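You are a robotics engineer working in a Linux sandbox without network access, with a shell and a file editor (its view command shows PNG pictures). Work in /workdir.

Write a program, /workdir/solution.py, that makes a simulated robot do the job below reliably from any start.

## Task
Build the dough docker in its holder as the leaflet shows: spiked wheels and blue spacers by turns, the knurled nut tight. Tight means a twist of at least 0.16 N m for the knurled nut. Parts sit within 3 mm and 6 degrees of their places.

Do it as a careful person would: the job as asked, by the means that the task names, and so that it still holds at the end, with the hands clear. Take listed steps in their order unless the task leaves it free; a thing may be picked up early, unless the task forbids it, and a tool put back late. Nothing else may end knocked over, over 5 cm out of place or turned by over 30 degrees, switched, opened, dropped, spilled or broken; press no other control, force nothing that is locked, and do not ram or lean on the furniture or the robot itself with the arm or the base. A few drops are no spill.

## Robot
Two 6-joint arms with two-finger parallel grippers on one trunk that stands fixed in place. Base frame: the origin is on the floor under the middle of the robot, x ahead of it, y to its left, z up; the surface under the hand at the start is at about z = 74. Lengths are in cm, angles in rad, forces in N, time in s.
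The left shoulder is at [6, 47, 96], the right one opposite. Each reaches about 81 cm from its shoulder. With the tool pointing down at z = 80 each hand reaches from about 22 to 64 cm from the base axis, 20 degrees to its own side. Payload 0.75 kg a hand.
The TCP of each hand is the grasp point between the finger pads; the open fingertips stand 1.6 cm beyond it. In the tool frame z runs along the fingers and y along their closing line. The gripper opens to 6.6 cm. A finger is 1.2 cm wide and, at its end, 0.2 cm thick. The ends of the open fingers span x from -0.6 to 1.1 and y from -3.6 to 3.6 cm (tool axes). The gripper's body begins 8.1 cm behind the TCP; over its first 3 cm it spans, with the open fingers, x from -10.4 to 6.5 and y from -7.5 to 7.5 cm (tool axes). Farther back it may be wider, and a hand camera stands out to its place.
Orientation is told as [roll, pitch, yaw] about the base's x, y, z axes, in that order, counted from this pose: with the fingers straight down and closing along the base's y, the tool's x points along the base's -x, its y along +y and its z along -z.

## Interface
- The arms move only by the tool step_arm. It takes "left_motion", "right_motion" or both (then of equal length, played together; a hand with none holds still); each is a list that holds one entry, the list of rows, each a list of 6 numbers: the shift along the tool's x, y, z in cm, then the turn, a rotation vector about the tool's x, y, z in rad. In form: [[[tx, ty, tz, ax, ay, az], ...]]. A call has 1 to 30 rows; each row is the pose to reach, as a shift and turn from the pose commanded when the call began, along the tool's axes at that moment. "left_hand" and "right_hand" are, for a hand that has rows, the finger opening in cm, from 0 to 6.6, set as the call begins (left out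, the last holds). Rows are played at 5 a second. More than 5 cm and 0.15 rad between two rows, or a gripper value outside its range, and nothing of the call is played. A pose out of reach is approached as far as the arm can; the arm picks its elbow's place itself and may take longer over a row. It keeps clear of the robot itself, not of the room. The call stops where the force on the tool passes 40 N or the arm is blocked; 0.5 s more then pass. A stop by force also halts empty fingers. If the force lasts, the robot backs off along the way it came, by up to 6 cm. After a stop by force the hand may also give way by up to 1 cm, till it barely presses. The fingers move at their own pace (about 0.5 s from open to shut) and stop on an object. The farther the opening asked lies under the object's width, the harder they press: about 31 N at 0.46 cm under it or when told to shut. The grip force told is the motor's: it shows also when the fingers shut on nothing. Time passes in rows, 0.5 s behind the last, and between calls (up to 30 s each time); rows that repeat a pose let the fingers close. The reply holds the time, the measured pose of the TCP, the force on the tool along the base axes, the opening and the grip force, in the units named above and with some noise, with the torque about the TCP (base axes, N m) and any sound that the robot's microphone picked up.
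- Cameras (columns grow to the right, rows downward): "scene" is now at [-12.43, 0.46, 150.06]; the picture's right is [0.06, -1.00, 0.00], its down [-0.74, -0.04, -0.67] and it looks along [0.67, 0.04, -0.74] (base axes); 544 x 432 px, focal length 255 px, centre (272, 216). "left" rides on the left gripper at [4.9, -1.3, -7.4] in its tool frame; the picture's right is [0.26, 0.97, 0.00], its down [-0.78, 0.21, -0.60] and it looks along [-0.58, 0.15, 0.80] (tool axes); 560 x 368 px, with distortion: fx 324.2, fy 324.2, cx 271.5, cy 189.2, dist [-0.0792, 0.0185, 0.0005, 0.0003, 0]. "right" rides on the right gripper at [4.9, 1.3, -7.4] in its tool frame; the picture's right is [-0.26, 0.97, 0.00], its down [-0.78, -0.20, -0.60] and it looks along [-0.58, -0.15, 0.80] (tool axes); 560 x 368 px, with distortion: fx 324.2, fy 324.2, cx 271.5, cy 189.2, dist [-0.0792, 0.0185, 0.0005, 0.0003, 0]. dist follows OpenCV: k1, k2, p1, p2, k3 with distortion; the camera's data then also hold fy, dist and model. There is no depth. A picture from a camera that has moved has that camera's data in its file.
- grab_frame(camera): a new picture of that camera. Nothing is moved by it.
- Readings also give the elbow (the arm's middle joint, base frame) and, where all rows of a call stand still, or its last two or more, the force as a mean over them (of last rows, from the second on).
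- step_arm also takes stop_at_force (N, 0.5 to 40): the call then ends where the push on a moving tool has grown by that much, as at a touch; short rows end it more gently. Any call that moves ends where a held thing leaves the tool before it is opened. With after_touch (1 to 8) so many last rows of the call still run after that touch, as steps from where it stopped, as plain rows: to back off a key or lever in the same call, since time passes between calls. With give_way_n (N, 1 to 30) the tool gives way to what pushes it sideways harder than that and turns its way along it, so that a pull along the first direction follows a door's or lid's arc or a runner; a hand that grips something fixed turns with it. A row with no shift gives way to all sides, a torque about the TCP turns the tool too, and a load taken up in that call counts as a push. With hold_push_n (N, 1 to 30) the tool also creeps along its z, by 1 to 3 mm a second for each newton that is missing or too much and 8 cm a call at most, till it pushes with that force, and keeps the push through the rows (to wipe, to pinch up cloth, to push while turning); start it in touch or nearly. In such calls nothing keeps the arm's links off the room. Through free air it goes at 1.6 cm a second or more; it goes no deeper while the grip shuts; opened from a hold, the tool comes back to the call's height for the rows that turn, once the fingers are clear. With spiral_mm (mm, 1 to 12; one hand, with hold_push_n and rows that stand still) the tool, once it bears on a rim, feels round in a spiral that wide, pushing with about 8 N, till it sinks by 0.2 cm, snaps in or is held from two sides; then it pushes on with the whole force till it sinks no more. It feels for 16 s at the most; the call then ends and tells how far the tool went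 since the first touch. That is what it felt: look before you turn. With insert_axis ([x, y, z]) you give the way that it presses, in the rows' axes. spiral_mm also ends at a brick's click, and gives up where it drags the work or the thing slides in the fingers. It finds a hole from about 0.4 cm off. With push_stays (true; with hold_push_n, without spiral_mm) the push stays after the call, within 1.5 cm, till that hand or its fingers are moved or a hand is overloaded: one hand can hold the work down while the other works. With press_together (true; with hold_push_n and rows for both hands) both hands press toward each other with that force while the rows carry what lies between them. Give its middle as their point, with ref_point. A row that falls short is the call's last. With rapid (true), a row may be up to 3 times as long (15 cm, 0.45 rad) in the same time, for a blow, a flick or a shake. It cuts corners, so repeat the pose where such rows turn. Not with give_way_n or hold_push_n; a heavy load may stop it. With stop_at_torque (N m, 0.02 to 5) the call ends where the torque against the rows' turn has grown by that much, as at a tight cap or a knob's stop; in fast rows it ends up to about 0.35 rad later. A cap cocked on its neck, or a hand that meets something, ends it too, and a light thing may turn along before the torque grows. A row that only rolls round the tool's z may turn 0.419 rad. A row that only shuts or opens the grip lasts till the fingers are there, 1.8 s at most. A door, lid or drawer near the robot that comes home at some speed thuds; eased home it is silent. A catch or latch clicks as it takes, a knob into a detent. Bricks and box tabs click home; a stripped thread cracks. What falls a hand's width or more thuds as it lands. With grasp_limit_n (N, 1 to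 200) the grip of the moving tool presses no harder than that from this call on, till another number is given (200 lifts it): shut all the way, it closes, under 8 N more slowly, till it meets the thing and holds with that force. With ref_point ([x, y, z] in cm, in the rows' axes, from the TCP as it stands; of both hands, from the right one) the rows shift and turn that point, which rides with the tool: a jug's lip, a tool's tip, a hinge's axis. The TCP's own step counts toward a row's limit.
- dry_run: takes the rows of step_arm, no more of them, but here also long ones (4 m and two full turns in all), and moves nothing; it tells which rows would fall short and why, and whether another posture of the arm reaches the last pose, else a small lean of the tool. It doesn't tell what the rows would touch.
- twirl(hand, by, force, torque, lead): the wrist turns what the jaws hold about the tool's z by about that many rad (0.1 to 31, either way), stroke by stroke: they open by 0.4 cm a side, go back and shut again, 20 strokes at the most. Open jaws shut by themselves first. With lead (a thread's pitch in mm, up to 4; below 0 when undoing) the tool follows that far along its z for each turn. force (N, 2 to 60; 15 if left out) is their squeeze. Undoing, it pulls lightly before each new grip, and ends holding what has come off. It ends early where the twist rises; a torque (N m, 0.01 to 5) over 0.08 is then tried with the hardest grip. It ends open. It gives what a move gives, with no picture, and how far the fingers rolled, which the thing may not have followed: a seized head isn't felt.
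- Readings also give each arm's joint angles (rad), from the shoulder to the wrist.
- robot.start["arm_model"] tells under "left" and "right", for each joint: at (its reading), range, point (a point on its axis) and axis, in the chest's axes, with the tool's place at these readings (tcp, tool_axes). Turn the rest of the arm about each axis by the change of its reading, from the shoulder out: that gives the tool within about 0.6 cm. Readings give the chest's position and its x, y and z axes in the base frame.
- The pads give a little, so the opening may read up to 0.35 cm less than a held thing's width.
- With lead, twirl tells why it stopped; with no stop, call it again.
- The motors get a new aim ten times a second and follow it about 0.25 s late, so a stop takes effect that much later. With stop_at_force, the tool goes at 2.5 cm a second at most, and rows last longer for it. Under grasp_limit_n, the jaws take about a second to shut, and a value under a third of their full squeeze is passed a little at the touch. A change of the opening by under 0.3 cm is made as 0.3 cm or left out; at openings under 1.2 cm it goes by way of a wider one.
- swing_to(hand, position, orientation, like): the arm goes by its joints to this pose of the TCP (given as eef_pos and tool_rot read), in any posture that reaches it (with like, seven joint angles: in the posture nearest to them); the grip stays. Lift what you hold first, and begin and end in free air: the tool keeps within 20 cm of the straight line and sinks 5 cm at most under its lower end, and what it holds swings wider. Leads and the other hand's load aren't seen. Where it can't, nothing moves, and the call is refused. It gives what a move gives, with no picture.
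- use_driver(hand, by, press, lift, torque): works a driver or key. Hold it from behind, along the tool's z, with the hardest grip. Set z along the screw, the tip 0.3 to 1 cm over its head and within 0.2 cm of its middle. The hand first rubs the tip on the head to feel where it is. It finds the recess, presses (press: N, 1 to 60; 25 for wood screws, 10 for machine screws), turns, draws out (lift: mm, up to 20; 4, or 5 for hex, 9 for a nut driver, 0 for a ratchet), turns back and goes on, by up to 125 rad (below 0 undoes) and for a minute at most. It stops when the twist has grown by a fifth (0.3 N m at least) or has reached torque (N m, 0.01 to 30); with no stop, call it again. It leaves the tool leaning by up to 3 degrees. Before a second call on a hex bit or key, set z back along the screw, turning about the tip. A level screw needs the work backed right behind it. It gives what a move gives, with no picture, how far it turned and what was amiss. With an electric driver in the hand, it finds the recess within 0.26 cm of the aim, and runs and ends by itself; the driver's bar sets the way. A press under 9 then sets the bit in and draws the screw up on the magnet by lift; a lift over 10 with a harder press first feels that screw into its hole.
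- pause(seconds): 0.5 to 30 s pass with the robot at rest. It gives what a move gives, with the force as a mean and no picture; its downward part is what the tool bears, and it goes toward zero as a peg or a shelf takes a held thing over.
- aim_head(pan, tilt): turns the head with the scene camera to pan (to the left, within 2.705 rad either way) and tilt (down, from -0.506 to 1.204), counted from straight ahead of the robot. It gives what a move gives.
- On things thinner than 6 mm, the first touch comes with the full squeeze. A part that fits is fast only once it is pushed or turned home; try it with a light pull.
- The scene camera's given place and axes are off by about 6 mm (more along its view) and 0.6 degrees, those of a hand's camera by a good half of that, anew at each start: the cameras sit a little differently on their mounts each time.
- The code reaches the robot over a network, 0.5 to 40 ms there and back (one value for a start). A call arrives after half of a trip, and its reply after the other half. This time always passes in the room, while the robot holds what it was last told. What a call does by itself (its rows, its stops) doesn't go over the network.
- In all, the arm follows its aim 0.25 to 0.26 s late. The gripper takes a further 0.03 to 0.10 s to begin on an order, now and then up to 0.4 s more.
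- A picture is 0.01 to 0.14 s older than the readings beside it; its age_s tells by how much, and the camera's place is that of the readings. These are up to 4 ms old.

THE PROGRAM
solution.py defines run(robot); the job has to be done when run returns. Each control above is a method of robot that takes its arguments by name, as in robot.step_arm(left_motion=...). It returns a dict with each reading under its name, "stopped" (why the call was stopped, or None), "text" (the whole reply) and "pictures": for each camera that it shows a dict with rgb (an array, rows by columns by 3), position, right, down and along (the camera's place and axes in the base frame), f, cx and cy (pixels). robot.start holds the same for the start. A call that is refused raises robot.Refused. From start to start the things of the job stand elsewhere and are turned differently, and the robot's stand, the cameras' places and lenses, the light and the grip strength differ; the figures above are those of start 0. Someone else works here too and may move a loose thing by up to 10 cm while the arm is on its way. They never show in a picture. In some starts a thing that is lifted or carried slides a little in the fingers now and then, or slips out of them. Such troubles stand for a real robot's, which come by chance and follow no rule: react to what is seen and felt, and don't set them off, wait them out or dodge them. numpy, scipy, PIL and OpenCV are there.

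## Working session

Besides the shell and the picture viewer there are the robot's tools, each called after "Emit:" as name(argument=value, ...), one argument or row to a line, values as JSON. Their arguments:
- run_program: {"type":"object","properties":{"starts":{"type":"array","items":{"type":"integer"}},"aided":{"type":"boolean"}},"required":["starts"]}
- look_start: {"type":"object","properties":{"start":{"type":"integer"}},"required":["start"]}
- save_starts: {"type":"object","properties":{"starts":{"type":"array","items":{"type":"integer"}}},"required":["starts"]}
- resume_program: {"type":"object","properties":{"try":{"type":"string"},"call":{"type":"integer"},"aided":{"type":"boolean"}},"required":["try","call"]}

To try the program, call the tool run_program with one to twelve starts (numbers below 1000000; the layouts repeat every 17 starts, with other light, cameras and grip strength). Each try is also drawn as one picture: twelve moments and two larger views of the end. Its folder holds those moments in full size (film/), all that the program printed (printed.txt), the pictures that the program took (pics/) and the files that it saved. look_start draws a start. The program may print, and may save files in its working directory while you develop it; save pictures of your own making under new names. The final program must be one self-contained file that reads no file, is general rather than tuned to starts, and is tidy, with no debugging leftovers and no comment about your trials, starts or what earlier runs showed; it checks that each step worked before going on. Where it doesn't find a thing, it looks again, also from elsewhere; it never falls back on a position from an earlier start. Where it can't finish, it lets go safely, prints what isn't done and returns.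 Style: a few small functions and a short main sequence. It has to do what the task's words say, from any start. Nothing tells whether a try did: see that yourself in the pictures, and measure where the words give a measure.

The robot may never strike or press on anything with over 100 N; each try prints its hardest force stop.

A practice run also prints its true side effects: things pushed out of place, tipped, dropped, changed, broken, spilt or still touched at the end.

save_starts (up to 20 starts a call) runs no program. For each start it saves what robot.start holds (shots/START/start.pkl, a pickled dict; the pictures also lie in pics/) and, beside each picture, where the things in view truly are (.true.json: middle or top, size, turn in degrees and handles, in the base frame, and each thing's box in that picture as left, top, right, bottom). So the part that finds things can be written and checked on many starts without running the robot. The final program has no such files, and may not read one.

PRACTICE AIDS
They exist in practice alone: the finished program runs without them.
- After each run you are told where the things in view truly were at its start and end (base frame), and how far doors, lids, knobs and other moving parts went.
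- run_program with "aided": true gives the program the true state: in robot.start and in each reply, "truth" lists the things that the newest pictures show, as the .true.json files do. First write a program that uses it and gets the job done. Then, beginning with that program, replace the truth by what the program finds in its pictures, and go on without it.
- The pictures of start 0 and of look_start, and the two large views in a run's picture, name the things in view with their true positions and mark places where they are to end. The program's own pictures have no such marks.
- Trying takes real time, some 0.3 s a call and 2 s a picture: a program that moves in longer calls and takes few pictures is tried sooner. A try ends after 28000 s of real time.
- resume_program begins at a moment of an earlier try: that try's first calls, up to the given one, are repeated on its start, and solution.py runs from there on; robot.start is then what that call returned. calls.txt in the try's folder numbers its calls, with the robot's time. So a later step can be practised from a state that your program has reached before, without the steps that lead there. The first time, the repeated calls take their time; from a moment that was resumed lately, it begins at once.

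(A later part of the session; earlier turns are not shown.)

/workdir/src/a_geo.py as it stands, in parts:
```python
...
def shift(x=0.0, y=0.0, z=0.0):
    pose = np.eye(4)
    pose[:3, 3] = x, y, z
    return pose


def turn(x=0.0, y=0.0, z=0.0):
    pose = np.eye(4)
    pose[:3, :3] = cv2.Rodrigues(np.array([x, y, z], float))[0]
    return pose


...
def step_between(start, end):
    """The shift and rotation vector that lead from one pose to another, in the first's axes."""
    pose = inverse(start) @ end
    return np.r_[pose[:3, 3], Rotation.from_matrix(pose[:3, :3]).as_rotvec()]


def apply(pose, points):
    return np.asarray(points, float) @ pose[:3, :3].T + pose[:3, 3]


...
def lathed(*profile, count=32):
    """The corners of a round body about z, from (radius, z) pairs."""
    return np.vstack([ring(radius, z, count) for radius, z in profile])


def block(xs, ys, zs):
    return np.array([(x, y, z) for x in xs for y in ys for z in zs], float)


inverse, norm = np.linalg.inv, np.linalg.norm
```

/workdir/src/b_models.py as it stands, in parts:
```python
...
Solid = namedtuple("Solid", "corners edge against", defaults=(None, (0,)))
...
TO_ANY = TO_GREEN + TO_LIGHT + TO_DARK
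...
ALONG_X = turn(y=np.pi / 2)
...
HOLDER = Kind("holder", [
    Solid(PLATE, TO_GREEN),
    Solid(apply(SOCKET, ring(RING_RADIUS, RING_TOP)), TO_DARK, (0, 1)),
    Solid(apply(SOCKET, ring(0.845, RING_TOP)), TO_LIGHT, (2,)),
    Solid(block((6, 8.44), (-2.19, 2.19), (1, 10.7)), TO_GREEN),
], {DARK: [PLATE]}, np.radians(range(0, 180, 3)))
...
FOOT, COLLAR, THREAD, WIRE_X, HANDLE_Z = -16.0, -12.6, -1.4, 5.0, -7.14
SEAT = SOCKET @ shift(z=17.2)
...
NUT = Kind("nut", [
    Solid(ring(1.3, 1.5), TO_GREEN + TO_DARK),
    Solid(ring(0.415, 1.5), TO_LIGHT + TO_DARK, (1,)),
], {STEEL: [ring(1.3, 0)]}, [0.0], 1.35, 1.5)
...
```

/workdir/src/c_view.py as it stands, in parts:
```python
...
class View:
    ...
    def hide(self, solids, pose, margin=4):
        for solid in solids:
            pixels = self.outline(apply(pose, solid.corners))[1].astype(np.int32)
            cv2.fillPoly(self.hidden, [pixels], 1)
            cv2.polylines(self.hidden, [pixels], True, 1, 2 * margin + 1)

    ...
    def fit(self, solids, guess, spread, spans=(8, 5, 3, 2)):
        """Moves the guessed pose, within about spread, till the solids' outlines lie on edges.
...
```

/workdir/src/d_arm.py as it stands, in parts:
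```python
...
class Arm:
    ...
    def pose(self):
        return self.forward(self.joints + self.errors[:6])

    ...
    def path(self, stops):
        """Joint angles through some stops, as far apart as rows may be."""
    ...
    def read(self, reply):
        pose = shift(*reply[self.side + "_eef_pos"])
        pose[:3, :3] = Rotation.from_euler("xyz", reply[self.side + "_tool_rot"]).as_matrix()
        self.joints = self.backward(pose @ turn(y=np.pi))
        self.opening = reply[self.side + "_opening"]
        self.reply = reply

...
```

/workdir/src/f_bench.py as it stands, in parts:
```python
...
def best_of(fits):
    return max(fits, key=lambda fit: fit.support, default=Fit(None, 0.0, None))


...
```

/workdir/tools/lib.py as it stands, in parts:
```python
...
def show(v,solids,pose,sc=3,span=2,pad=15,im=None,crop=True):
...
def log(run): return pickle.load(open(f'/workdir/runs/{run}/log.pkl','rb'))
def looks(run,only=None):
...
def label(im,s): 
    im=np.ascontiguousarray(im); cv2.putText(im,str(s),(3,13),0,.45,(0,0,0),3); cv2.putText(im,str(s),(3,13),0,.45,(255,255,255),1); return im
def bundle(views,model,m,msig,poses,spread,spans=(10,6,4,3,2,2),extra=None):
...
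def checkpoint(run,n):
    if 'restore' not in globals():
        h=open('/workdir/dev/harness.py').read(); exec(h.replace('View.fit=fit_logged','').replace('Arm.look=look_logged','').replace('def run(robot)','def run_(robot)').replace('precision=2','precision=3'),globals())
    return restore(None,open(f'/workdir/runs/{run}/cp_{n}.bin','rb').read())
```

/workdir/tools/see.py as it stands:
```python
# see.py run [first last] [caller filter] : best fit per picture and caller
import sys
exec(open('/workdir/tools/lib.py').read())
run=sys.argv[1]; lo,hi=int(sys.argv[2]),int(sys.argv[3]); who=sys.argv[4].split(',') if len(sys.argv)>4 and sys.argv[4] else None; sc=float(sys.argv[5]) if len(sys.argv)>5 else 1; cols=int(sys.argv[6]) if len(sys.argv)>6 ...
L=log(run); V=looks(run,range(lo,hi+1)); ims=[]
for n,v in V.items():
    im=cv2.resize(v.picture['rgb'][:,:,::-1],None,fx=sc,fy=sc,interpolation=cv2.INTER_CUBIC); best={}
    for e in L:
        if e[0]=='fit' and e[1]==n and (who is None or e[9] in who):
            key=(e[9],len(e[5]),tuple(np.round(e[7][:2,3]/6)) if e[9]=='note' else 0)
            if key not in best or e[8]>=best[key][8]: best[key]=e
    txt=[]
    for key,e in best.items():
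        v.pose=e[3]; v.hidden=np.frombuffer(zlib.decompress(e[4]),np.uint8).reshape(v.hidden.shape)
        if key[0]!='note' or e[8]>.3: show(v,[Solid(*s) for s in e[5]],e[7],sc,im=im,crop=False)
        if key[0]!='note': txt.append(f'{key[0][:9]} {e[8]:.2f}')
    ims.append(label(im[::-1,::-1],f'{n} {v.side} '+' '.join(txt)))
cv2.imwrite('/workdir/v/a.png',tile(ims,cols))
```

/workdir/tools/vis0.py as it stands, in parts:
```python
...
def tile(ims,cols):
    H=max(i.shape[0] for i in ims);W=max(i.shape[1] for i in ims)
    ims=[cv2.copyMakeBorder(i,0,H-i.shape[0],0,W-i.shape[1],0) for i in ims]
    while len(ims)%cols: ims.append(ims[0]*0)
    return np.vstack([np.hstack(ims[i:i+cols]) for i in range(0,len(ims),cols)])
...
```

Emit:
resume_program(
  try="027_start7",
  call=434,
  aided=true,
)

```text
start 7: the program ran to its end; ended at 593 s after 19 calls; force stops 0; side effects: dk nut is still touched; picture: runs/028_start7/film.png
truly, at the start (base frame, cm): docker holder middle [44.3, -0.9, 79.4], turned -94.0 degrees; docker frame middle [35.9, -29.6, 75.3], turned -98.0 degrees; spiked wheel middle [35.3, 24.8, 74.7], turned -51.0 degrees; spiked wheel middle [30.1, 39.7, 74.7], turned 137.0 degrees; spiked wheel middle [45.5, 23.0, 74.7], turned 105.0 degrees; spiked wheel middle [50.8, 39.4, 74.7], turned 121.0 degrees; wheel spacer middle [33.8, -4.6, 74.5], turned -170.0 degrees; spiked wheel middle [55.3, 9.4, 74.7], turned -102.0 degrees; knurled nut middle [30.3, 0.8, 74.7], turned 18.0 degrees
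truly, at the end (base frame, cm): docker holder middle [44.3, -0.9, 79.4], turned -94.0 degrees; docker frame middle [44.2, -2.3, 83.2], turned -94.0 degrees; spiked wheel middle [44.8, 6.6, 79.3], turned -1.0 degrees; spiked wheel middle [44.8, 6.6, 84.0], turned -165.0 degrees; spiked wheel middle [44.8, 6.7, 81.7], turned 123.0 degrees; spiked wheel middle [44.8, 6.6, 88.8], turned 121.0 degrees; spiked wheel middle [44.7, 6.7, 86.4], turned -90.0 degrees; knurled nut middle [44.7, 6.6, 90.5], turned 34.0 degrees; leaflet middle [74.5, -10.3, 87.3], turned -87.0 degrees
[398 0s] start ([44.8, 6.5, 90.5], 33.0) -0.356 4.2 0.05
[399 576s] shut ([44.9, 6.7, 90.5], 33.0) -0.355 2.6 0.03
[400 576s] 0 ([44.9, 6.7, 90.5], 33.0) -0.355 2.6 -0.01
[401 578s] 1 ([44.8, 6.7, 90.5], 34.0) -0.366 2.6 -0.06
[402 578s] 2 ([44.8, 6.7, 90.5], 34.0) -0.372 2.6 -0.12
[403 579s] 3 ([44.9, 6.7, 90.5], 34.0) -0.379 2.6 -0.14
[404 580s] 4 ([44.9, 6.7, 90.5], 34.0) -0.382 2.6 -0.14
[405 581s] 5 ([44.9, 6.7, 90.5], 34.0) -0.389 2.6 -0.12
[406 582s] 6 ([44.8, 6.7, 90.5], 34.0) -0.403 2.6 -0.11
[407 583s] 7 ([44.8, 6.7, 90.5], 34.0) -0.407 2.6 -0.2
[408 584s] 8 ([44.8, 6.6, 90.5], 34.0) -0.412 2.6 -0.16
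[409 585s] 9 ([44.8, 6.6, 90.5], 34.0) -0.424 2.58 -0.11
[410 586s] 10 ([44.8, 6.6, 90.5], 34.0) -0.429 2.58 -0.09
[411 587s] 11 ([44.8, 6.6, 90.5], 34.0) -0.442 2.58 -0.13
[412 588s] 12 ([44.8, 6.6, 90.5], 34.0) -0.468 2.58 -0.14
[413 589s] 13 ([44.8, 6.6, 90.5], 34.0) -0.505 2.57 -0.07
[414 590s] 14 ([44.8, 6.6, 90.5], 34.0) -0.529 2.55 -0.06
[415 591s] 15 ([44.8, 6.6, 90.5], 34.0) -0.564 2.55 -0.1
[416 592s] 16 ([44.8, 6.6, 90.5], 34.0) -0.583 2.55 -0.18
[417 593s] 17 ([44.7, 6.6, 90.5], 34.0) -0.614 2.55 -0.24
[417 593s] end; real 121 cpu 0
```

```bash
cd /workdir && cat > tools/t3.py <<'E'
exec(open('/workdir/tools/lib.py').read())
ims=[]
for run in ('026_start7','027_start7'):
    for n,v in looks(run).items():
        ims.append(label(cv2.resize(v.picture['rgb'][::-1,::-1,::-1][130:320,190:380],None,fx=2,fy=2,interpolation=cv2.INTER_CUBIC),n))
        if v.opening>3:
            f=v.fit(NUT.solids,v.tcp@shift(z=1.9)@turn(x=np.pi),[.4]*3+[.02,.02,.1],(16,10,6,3,2)); print(n,round(f.support,2),f.pose[:3,3],[t['centre'] for t in v.truth if 'nut' in t['name']])
cv2.imwrite('v/a.png',tile(ims[:8]+ims[-1:],5))
E
python3 tools/t3.py
```

```text
366 0.85 [44.834  6.849 90.419] [[44.8, 6.5, 91.1]]
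372 0.86 [44.891  6.864 90.411] [[44.8, 6.6, 91.0]]
379 0.85 [44.891  6.862 90.306] [[44.8, 6.6, 90.9]]
384 0.83 [44.831  6.92  90.147] [[44.8, 6.6, 90.8]]
389 0.86 [44.859  6.918 90.026] [[44.8, 6.6, 90.7]]
396 0.8 [44.826  6.92  89.862] [[44.8, 6.6, 90.6]]
434 0.05 [45.315  6.916 90.244] [[44.8, 6.5, 90.5]]
```

View /workdir/v/a.png

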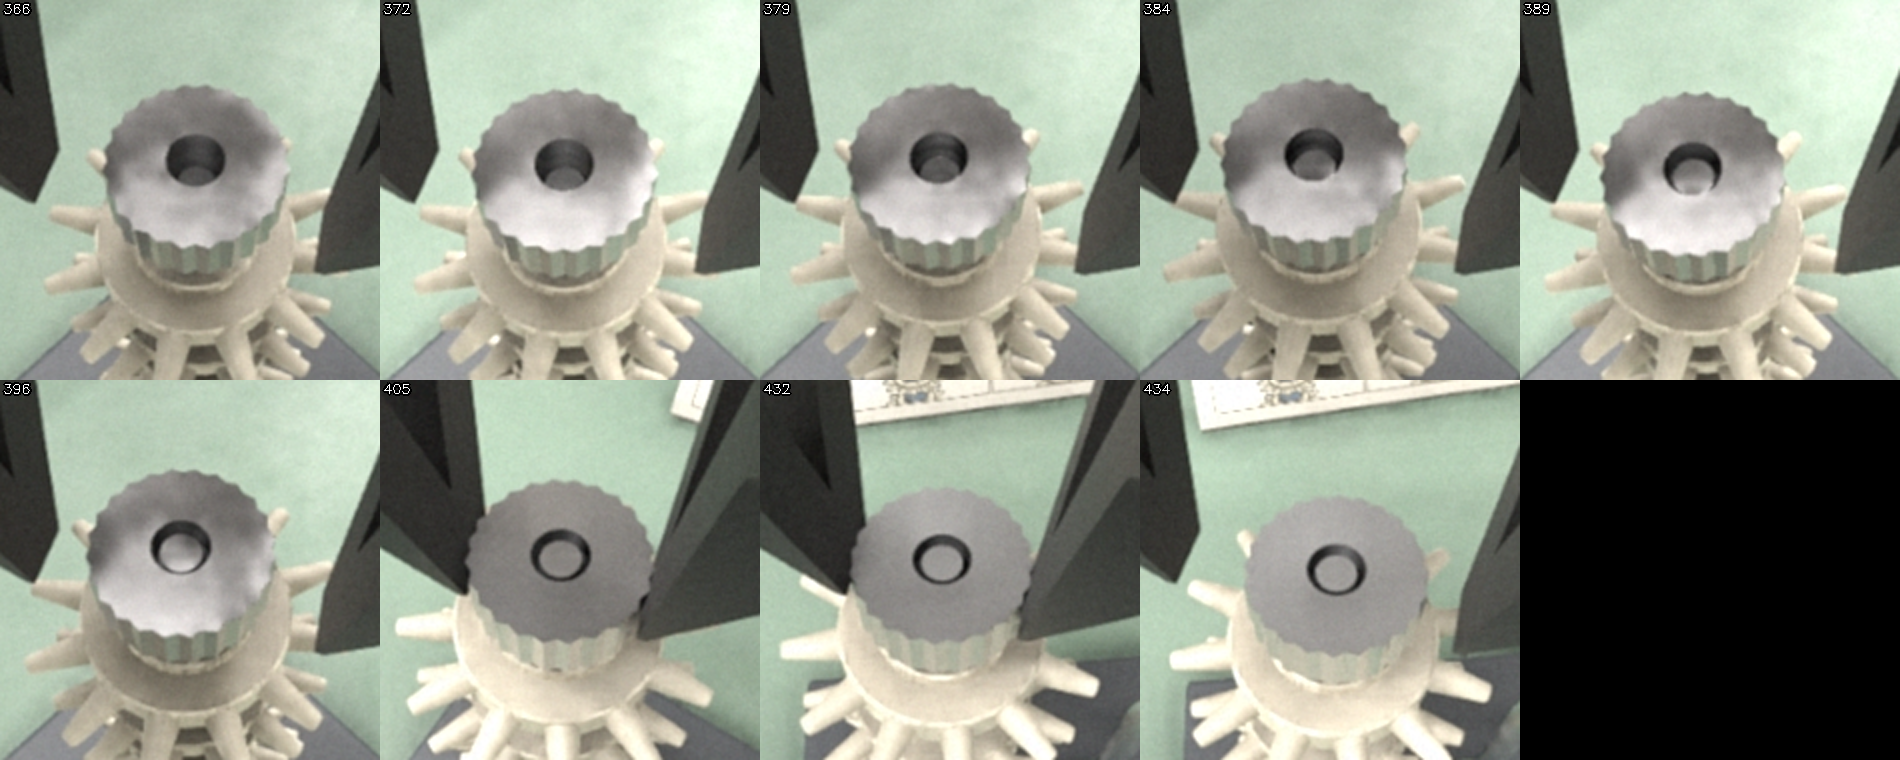

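```bash
cd /workdir && python3 - <<'E'
exec(open('/workdir/tools/lib.py').read())
ims=[]
for run in ('016_start7','018_start7'):
    V=looks(run); print(run,[(n,v.side[0]) for n,v in V.items()])
    ims+=[label(v.picture['rgb'][::-1,::-1,::-1],f'{n} {v.side}') for n,v in V.items()]
cv2.imwrite('v/a.png',tile(ims[2:11]+ims[-6:],3))
E
```

```text
016_start7 [(32, 'r'), (38, 'r'), (40, 'l'), (41, 'r'), (45, 'l'), (49, 'r'), (50, 'l'), (57, 'l')]
018_start7 [(59, 'r'), (61, 'r'), (63, 'r'), (65, 'r'), (67, 'r'), (69, 'r'), (70, 'l'), (73, 'l'), (74, 'r')]
```

View /workdir/v/a.png

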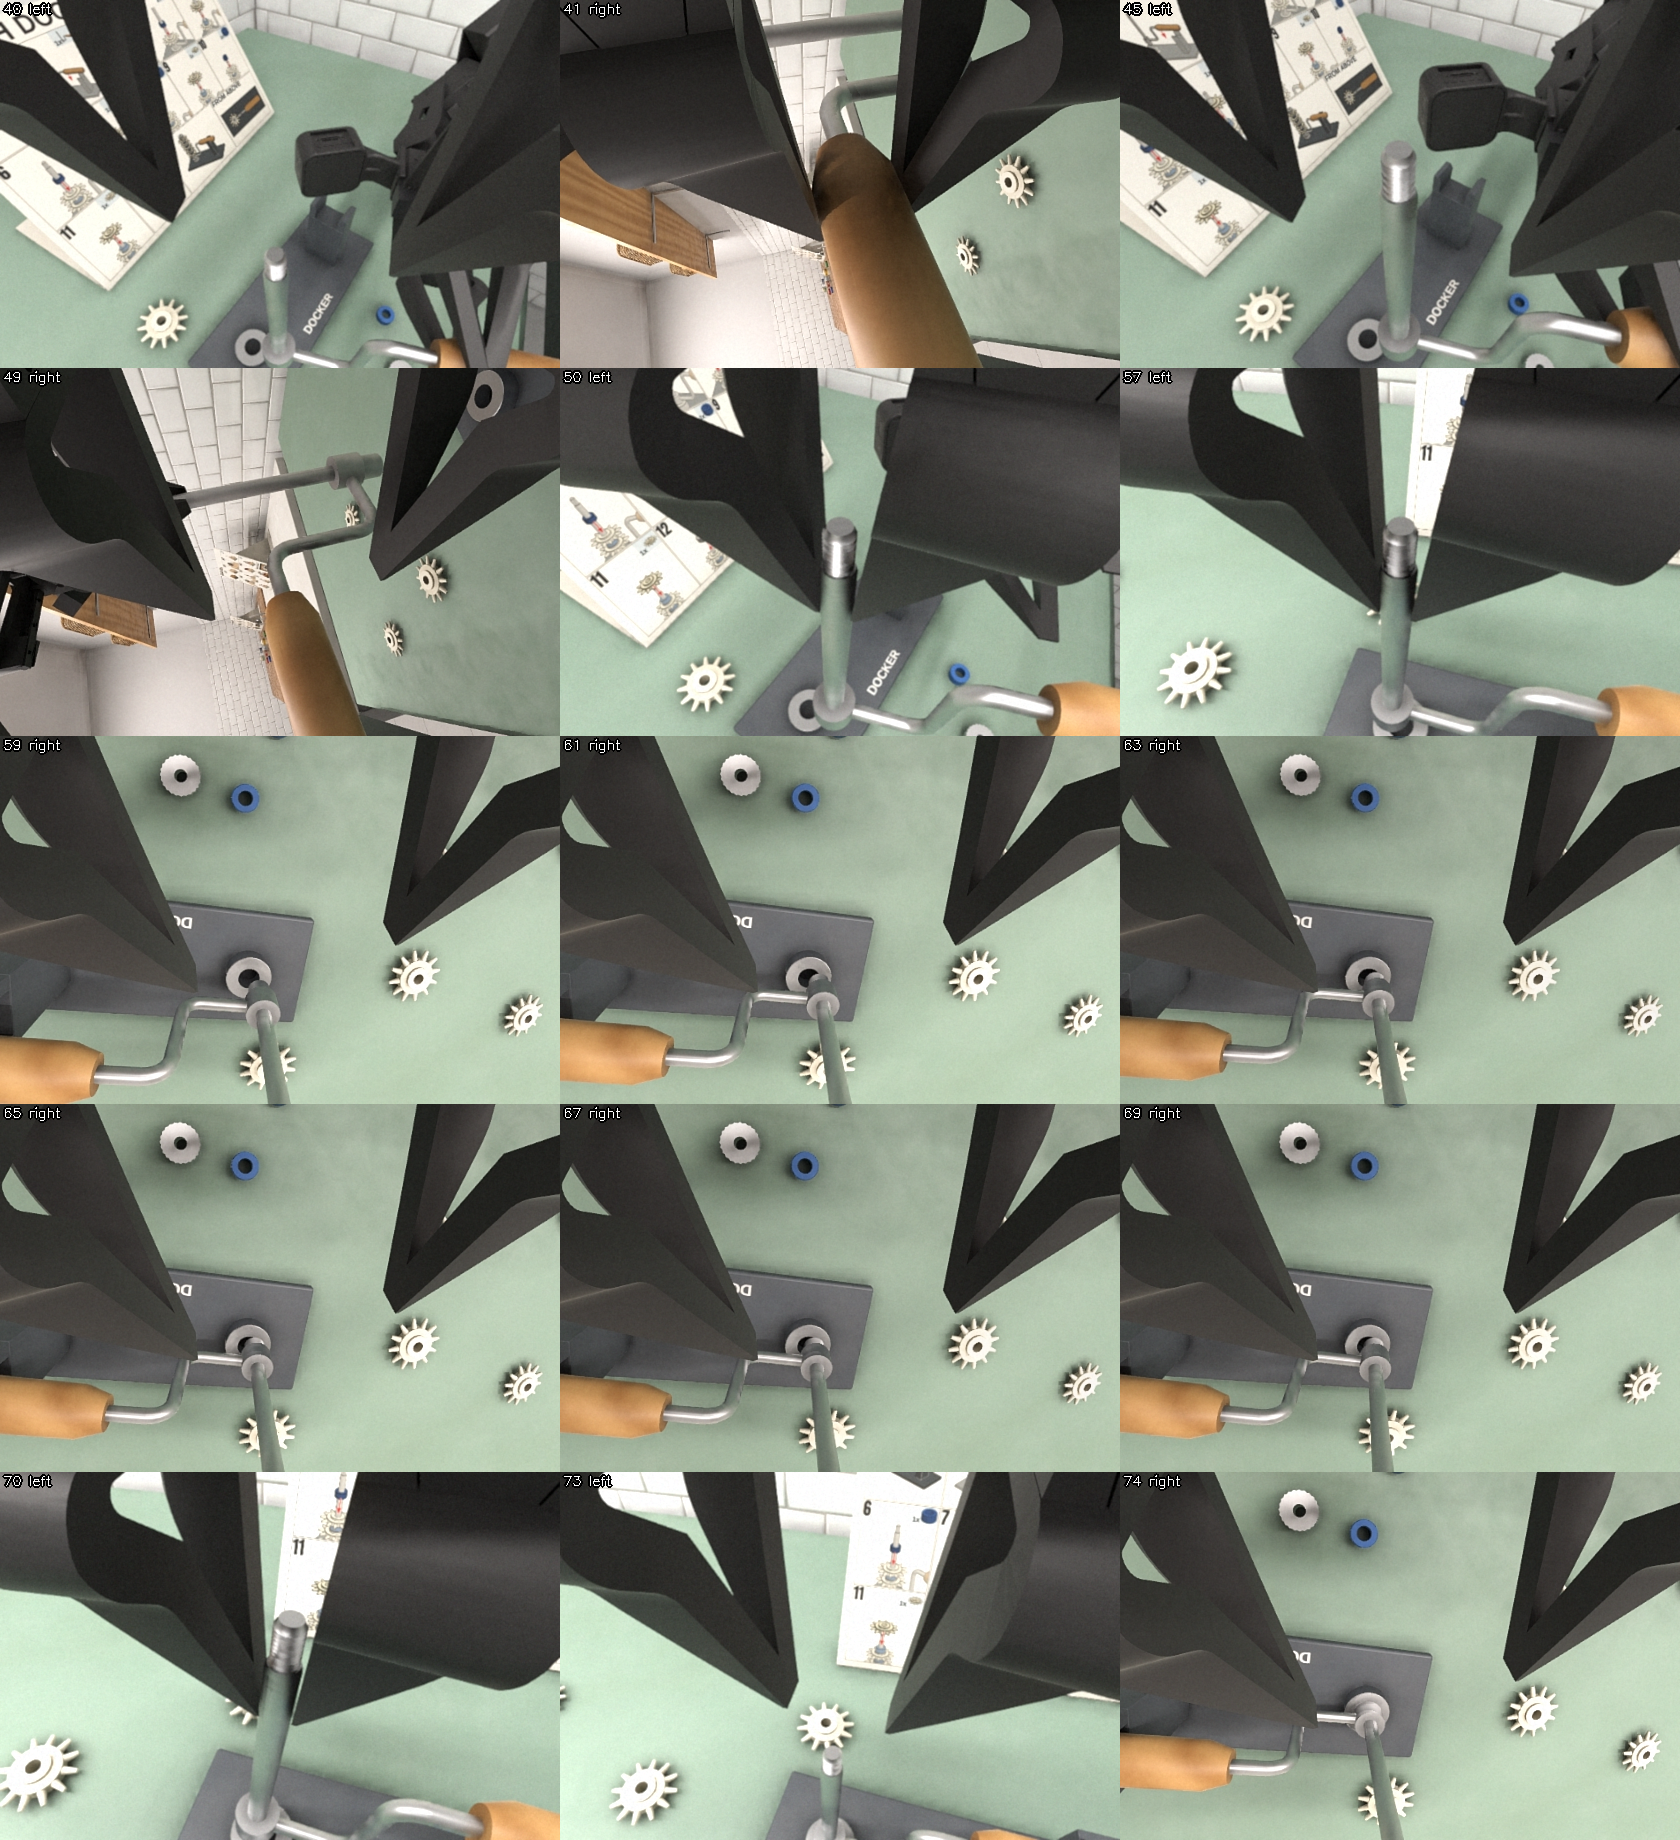

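```bash
cd /workdir && cat > tools/t4.py <<'E'
exec(open('/workdir/tools/lib.py').read())
def seek(v,solids,guess,spread,reach,spans=(12,8,5,3,2)):
    steps=np.linspace(-reach,reach,5)
    return best_of(v.fit(solids,shift(*s)@guess,spread,spans) for s in block(steps,steps,[0])@v.pose[:3,:3].T)
def model(m):
    stub,collar,ctop,axle,thr,wire,wx,hz,wz,h0,hr,h1=m
    return [Solid(lathed((stub-.15, FOOT), (stub, FOOT + 0.15), (stub, -14.6)), TO_ANY),
    Solid(apply(shift(z=wz) @ ALONG_X, lathed((wire, 1), (wire, wx - 0.9))), TO_ANY),
    Solid(lathed((collar, -14.6), (collar, ctop)), TO_ANY),
    Solid(apply(shift(x=wx), lathed((wire, wz+.9), (wire, hz - 0.9))), TO_ANY),
    Solid(apply(shift(z=hz) @ ALONG_X, lathed((wire, wx + 0.9), (wire, h0))), TO_ANY),
    Solid(lathed((axle, ctop), (axle, THREAD)), TO_ANY),
    Solid(lathed((thr, THREAD), (thr, -0.1), (thr-.1, 0)), TO_ANY),
    Solid(apply(shift(z=hz) @ ALONG_X, lathed((0.9, h0), (hr, h1), (hr, 18.6), (0.9, 19.2))), [(0, 0, 3)])]
m0=[.8,1,-12.6,.5,.4,.33,5,-7.14,-13.7,8.03,1.32,9.3]
views=[];poses=[]
b=checkpoint('016_start7',41); F=b.right.pose@DEV['held']; V=looks('016_start7')
for n in (40,45): views.append(V[n]); poses.append(F)
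b=checkpoint('016_start7',57); h=DEV['held']
for n in (50,57): views.append(V[n]); poses.append(V[n].tcp@h)
V=looks('018_start7'); 
for e in log('018_start7'):
    if e[0]=='call' and 'left_eef_pos' in e[4]: b.left.read(e[4])
    if e[0]=='look' and e[1] in (59,61,63,65): views.append(V[e[1]]); poses.append(b.left.pose@h)
views+=[V[73],V[74]]; poses+=[b.holder.pose@SEAT]*2
if __name__=='__main__':
    t=time.time(); fits=[seek(v,model(m0),p,[.7]*3+[.04]*3,1.2) for v,p in zip(views,poses)]; print(time.time()-t)
    for v,p,f in zip(views,poses,fits): print(v.n,round(f.support,2),step_between(p,f.pose))
    m,P=bundle(views,model,m0,[.05,.05,.1,.05,.03,.05,.1,.1,.1,.1,.05,.2],[f.pose for f in fits],[.5]*3+[.03]*3,(4,3,2,2))
    cv2.imwrite('v/a.png',tile([label(show(v,model(m),p,1.15,crop=False)[::-1,::-1],v.n) for v,p in zip(views,P) if v.n!=63],3))
E
python3 tools/t4.py
```

```text
5.575868844985962
40 0.55 [ 0.039  0.091 -0.465 -0.019 -0.01   0.013]
45 0.51 [ 0.081 -0.075 -0.112  0.009  0.001  0.02 ]
50 0.62 [ 0.152 -0.196 -0.009  0.02   0.032  0.004]
57 0.54 [-0.272  0.39   0.044 -0.023  0.003 -0.057]
59 0.7 [ 0.291 -0.049  0.103  0.007  0.034 -0.02 ]
61 0.7 [ 0.396 -0.273 -0.007  0.024  0.041 -0.003]
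63 0.73 [ 0.239  0.237 -0.182 -0.052  0.018 -0.004]
65 0.74 [ 0.464 -0.26  -0.026  0.018  0.053 -0.009]
73 0.69 [ 0.034 -0.09   0.022  0.03   0.006 -0.021]
74 0.77 [ 0.346 -0.062 -0.035  0.023  0.004 -0.015]
4 0.42 [  0.83    1.05  -12.778   0.497   0.389   0.321   4.999  -7.13  -13.727   8.051   1.304   9.306]
3 0.35 [  0.809   1.082 -12.779   0.496   0.39    0.316   4.973  -7.112 -13.6     8.025   1.296   9.277]
2 0.26 [  0.804   1.098 -12.739   0.495   0.391   0.311   4.959  -7.098 -13.527   8.019   1.292   9.267]
2 0.26 [  0.822   1.102 -12.728   0.495   0.393   0.307   4.955  -7.089 -13.485   8.018   1.291   9.276]
sd [0.018 0.005 0.03  0.002 0.003 0.002 0.01  0.02  0.021 0.016 0.003 0.022]
```

View /workdir/v/a.png

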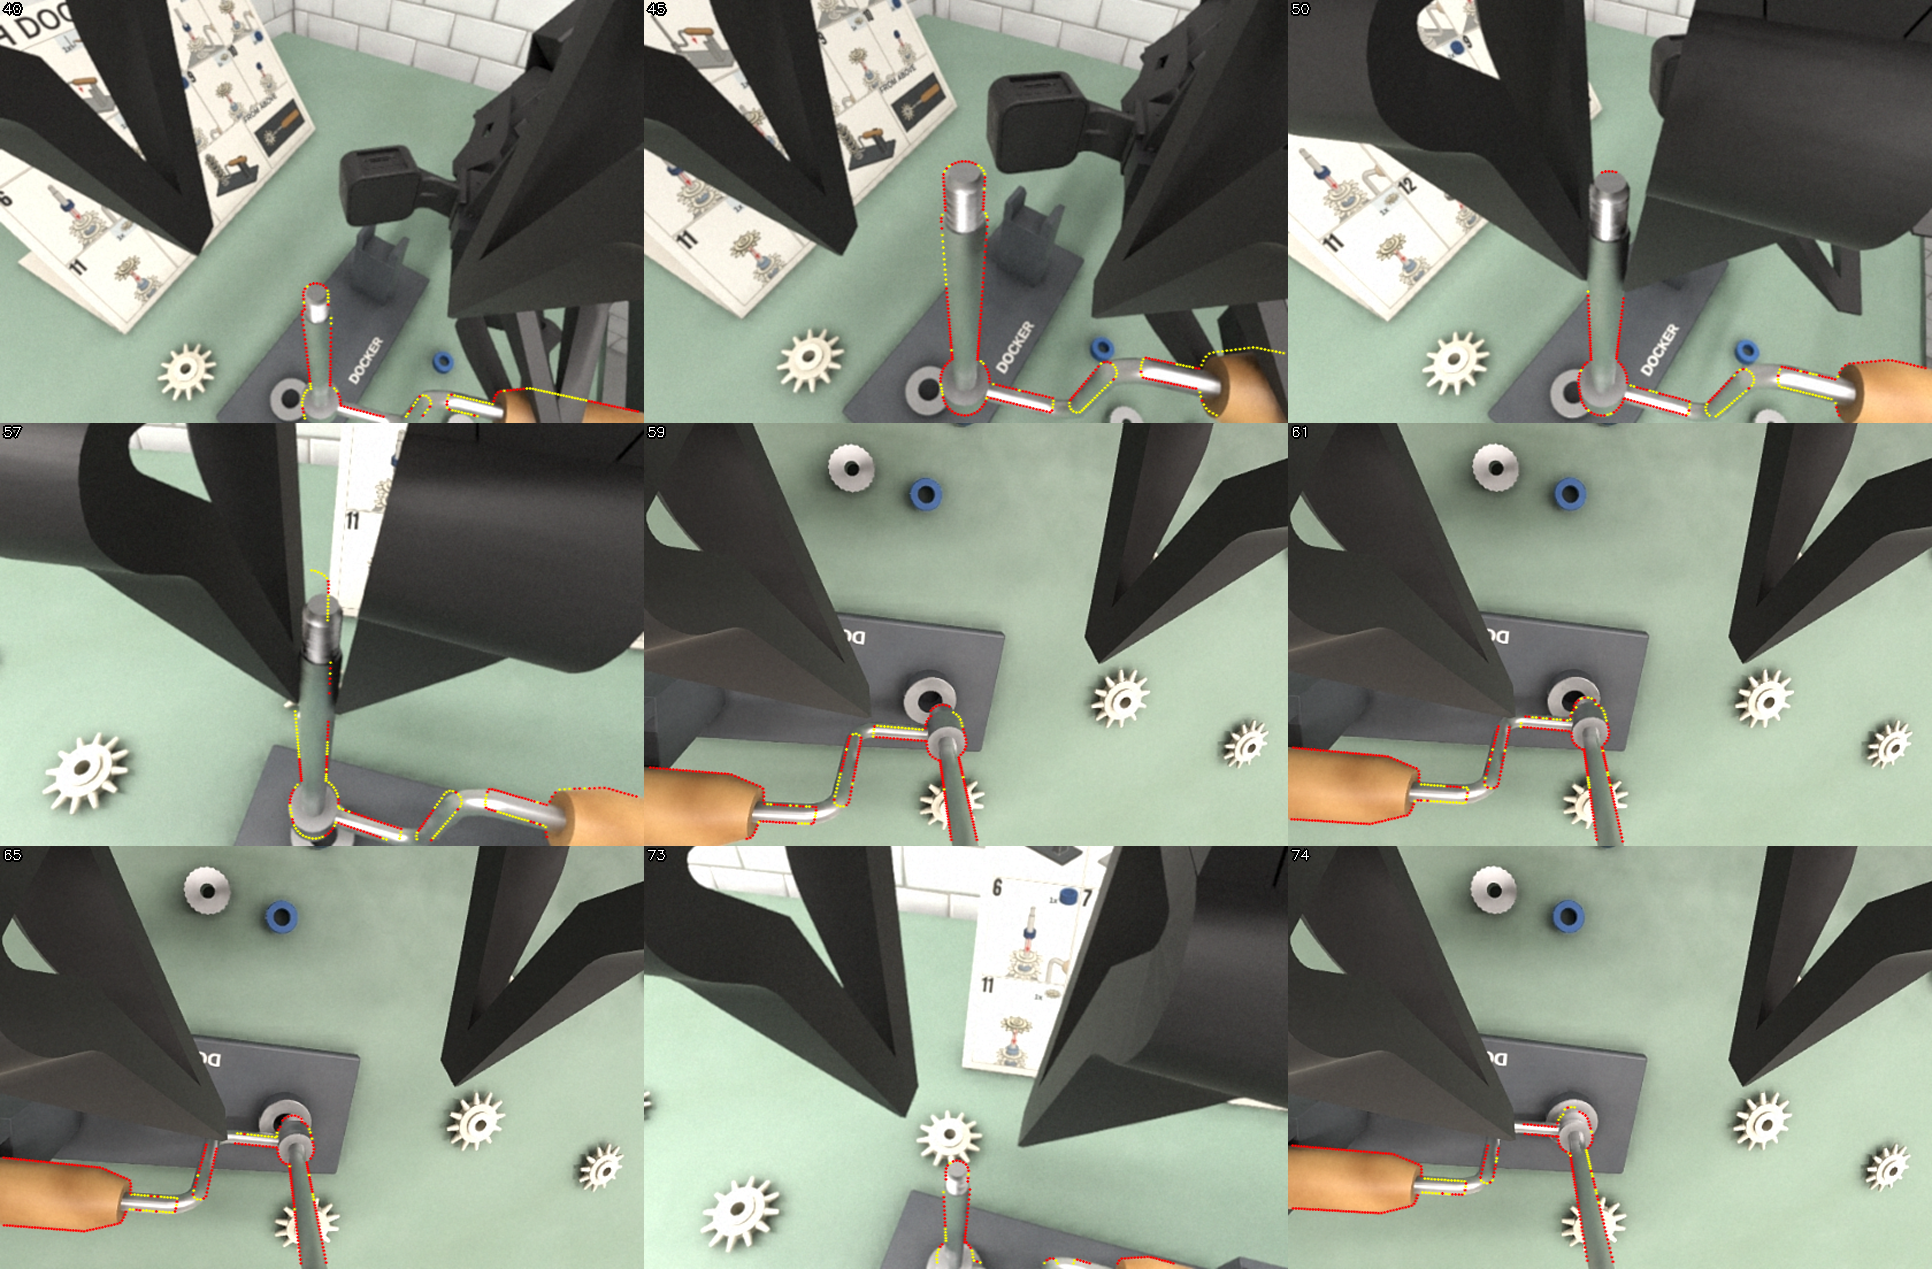

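```bash
cd /workdir && cat > tools/t5.py <<'E'
src=open('/workdir/tools/t4.py').read().split("if __name__")[0]; exec(src)
for wire in (.32,.38):
  S=model([.8,1.1,-12.65,.5,.39,wire,4.97,-7.1,-13.55,8.02,1.3,9.28])
  for v,p in list(zip(views,poses))[4:8]+[(views[-1],poses[-1])]:
    hid=v.hidden.copy(); f=seek(v,S,p,[.5,.5,.3]+[.02]*3,.8); v.hide(S,f.pose)
    h=seek(v,HOLDER.solids,b.holder.pose,[.5]*3+[.01,.01,.02],.5); v.hidden=hid
    rel=inverse(h.pose@SEAT)@f.pose; t=[t for t in v.truth if 'frame' in t['name']][0]
    print(v.n,round(f.support,2),round(h.support,2),'foot',apply(rel,(0,0,FOOT))-(0,0,FOOT),step_between(np.eye(4),rel)[3:],'taker',apply(inverse(b.holder.pose@SEAT)@p,(0,0,FOOT))-(0,0,FOOT),t['centre'],t['yaw'],t['tilt'])
E
python3 tools/t5.py
```

```text
59 0.73 0.98 foot [-0.523 -0.144  3.432] [-0.011  0.027 -0.019] taker [-0.041 -0.089  3.501] [44.0, -2.1, 86.4] -94.0 2
61 0.75 0.98 foot [-0.644 -0.176  2.583] [ 0.005  0.039 -0.01 ] taker [-0.229 -0.002  2.389] [44.0, -2.0, 85.2] -94.0 2
63 0.78 0.98 foot [-0.408 -0.052  2.128] [ 0.011  0.032 -0.007] taker [0.053 0.091 1.977] [44.1, -2.2, 84.9] -94.0 2
65 0.78 1.0 foot [-0.41  -0.086  1.73 ] [ 0.004  0.04  -0.015] taker [0.149 0.221 1.516] [44.0, -2.2, 84.4] -95.0 2
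74 0.79 0.99 foot [-0.031  0.021  0.15 ] [ 0.006  0.    -0.015] taker [-0.  0.  0.] [44.1, -2.3, 83.2] -94.0 0
59 0.79 0.97 foot [-0.508 -0.23   3.387] [-0.006  0.03  -0.002] taker [-0.041 -0.089  3.501] [44.0, -2.1, 86.4] -94.0 2
61 0.82 0.98 foot [-0.608 -0.32   2.567] [-0.005  0.037 -0.004] taker [-0.229 -0.002  2.389] [44.0, -2.0, 85.2] -94.0 2
63 0.85 0.99 foot [-0.357 -0.177  2.21 ] [ 0.004  0.03  -0.006] taker [0.053 0.091 1.977] [44.1, -2.2, 84.9] -94.0 2
65 0.87 1.0 foot [-0.374 -0.166  1.726] [-0.     0.039 -0.011] taker [0.149 0.221 1.516] [44.0, -2.2, 84.4] -95.0 2
74 0.81 0.99 foot [-0.01  -0.086  0.099] [ 0.001 -0.001 -0.009] taker [-0.  0.  0.] [44.1, -2.3, 83.2] -94.0 0
```

```bash
cd /workdir && python3 - <<'E'
exec(open('/workdir/tools/lib.py').read())
for run in sorted(os.listdir('runs')):
    if not os.path.exists(f'runs/{run}/log.pkl') or run>'014': continue
    last=None; prev=None
    for e in log(run):
        if e[0]=='call':
            r=e[4]
            if 'left_eef_pos' in r: prev2,prev=prev,(e[1],round(r['clock']),r['left_eef_pos'],r['right_eef_pos'])
            h=[t for t in r.get('truth',[]) if 'holder' in t['name']]
            if h:
                c=(h[0]['centre'],h[0]['yaw'])
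                if last and c!=last: print(run,last,'->',c,'\n    ',prev2,'\n    ',prev)
                last=c
    print(run,'end',prev[:2])
E
python3 tools/see.py 013_start8 8 40 find_holder,'<genexpr>',learn_from_holder 1 3
```

```text
Traceback (most recent call last):
  File "<stdin>", line 6, in <module>
KeyError: 0
```

View /workdir/v/a.png

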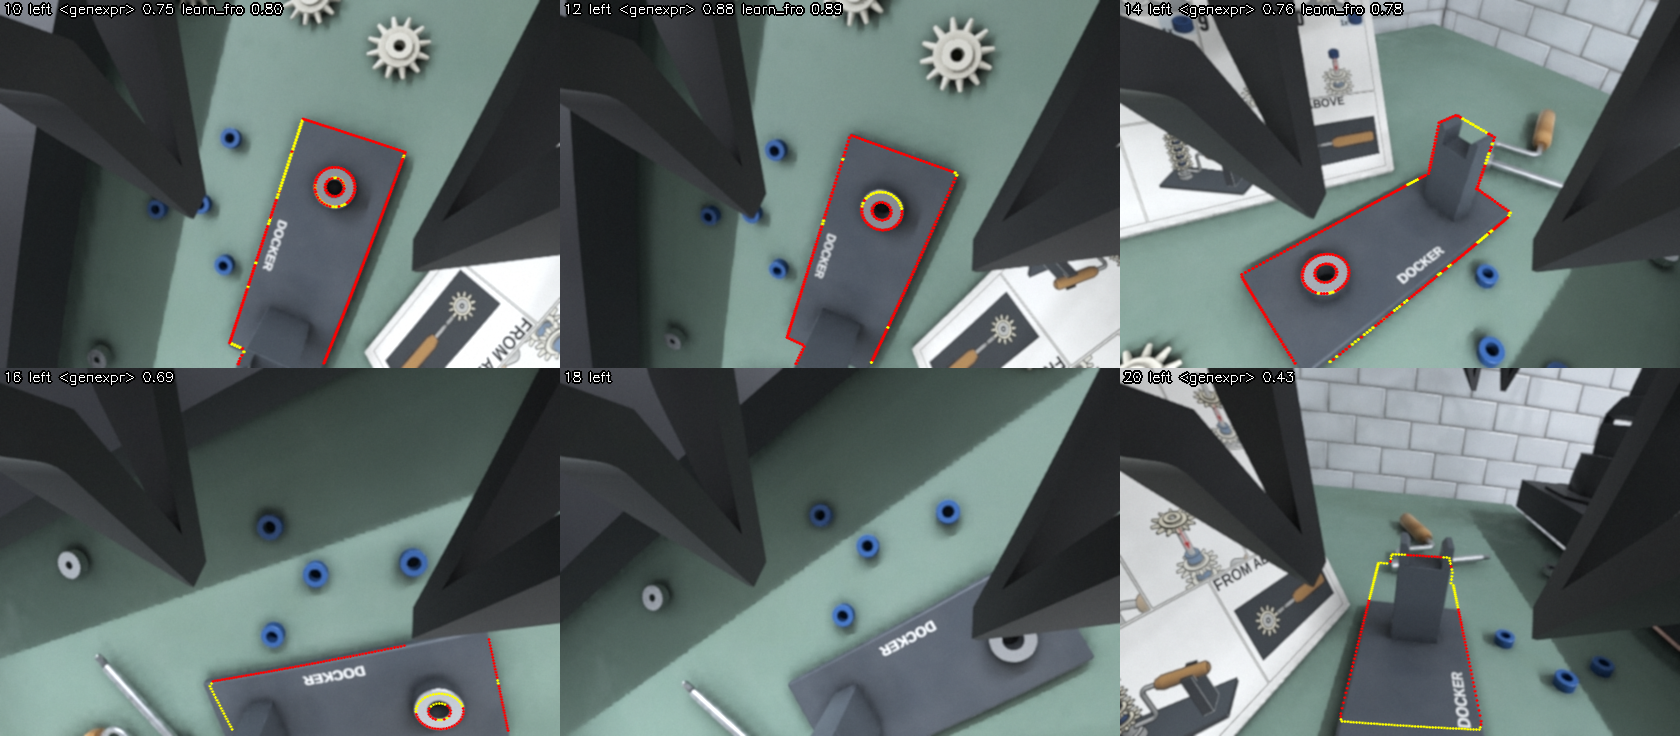

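```bash
cd /workdir && python3 - <<'E'
exec(open('/workdir/tools/lib.py').read())
for run in sorted(os.listdir('runs')):
    if not os.path.exists(f'runs/{run}/log.pkl') or run>'014' or run<'010': continue
    last=None; prev=None
    for e in log(run):
        if isinstance(e,tuple) and e[0]=='call':
            r=e[4]
            if 'left_eef_pos' in r: prev2,prev=prev,(e[1],round(r['clock']),r['left_eef_pos'],r['right_eef_pos'])
            h=[t for t in r.get('truth',[]) if 'holder' in t['name']]
            if h:
                c=(h[0]['centre'],h[0]['yaw'])
                if last and c!=last: print(run,last,'->',c,'\n    ',prev2,'\n    ',prev)
                last=c
    print(run,'end',prev and prev[:2])
E
```

```text
010_start13 end None
010_start2 end None
011_start13 end None
011_start2 end None
012_start2 end (53, 112)
012_start5 end (51, 101)
012_start9 end (54, 111)
013_start2 ([38.0, 1.0, 79.4], -90.0) -> ([40.7, 0.0, 79.4], -88.0) 
     (14, 33, [32.98, 40.68, 101.5], [30.0, 0.95, 96.77]) 
     (16, 40, [32.9, 40.69, 101.48], [36.94, -6.59, 94.5])
013_start2 end (46, 96)
013_start5 end (32, 71)
013_start7 end (40, 86)
013_start8 ([42.4, -10.3, 79.4], -93.0) -> ([43.8, -5.8, 79.4], -93.0) 
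     (17, 35, [32.51, -5.67, 94.79], [33.8, -42.03, 100.76]) 
     (19, 40, [45.48, 4.28, 90.59], [33.79, -42.03, 100.77])
013_start8 end (19, 40)
```

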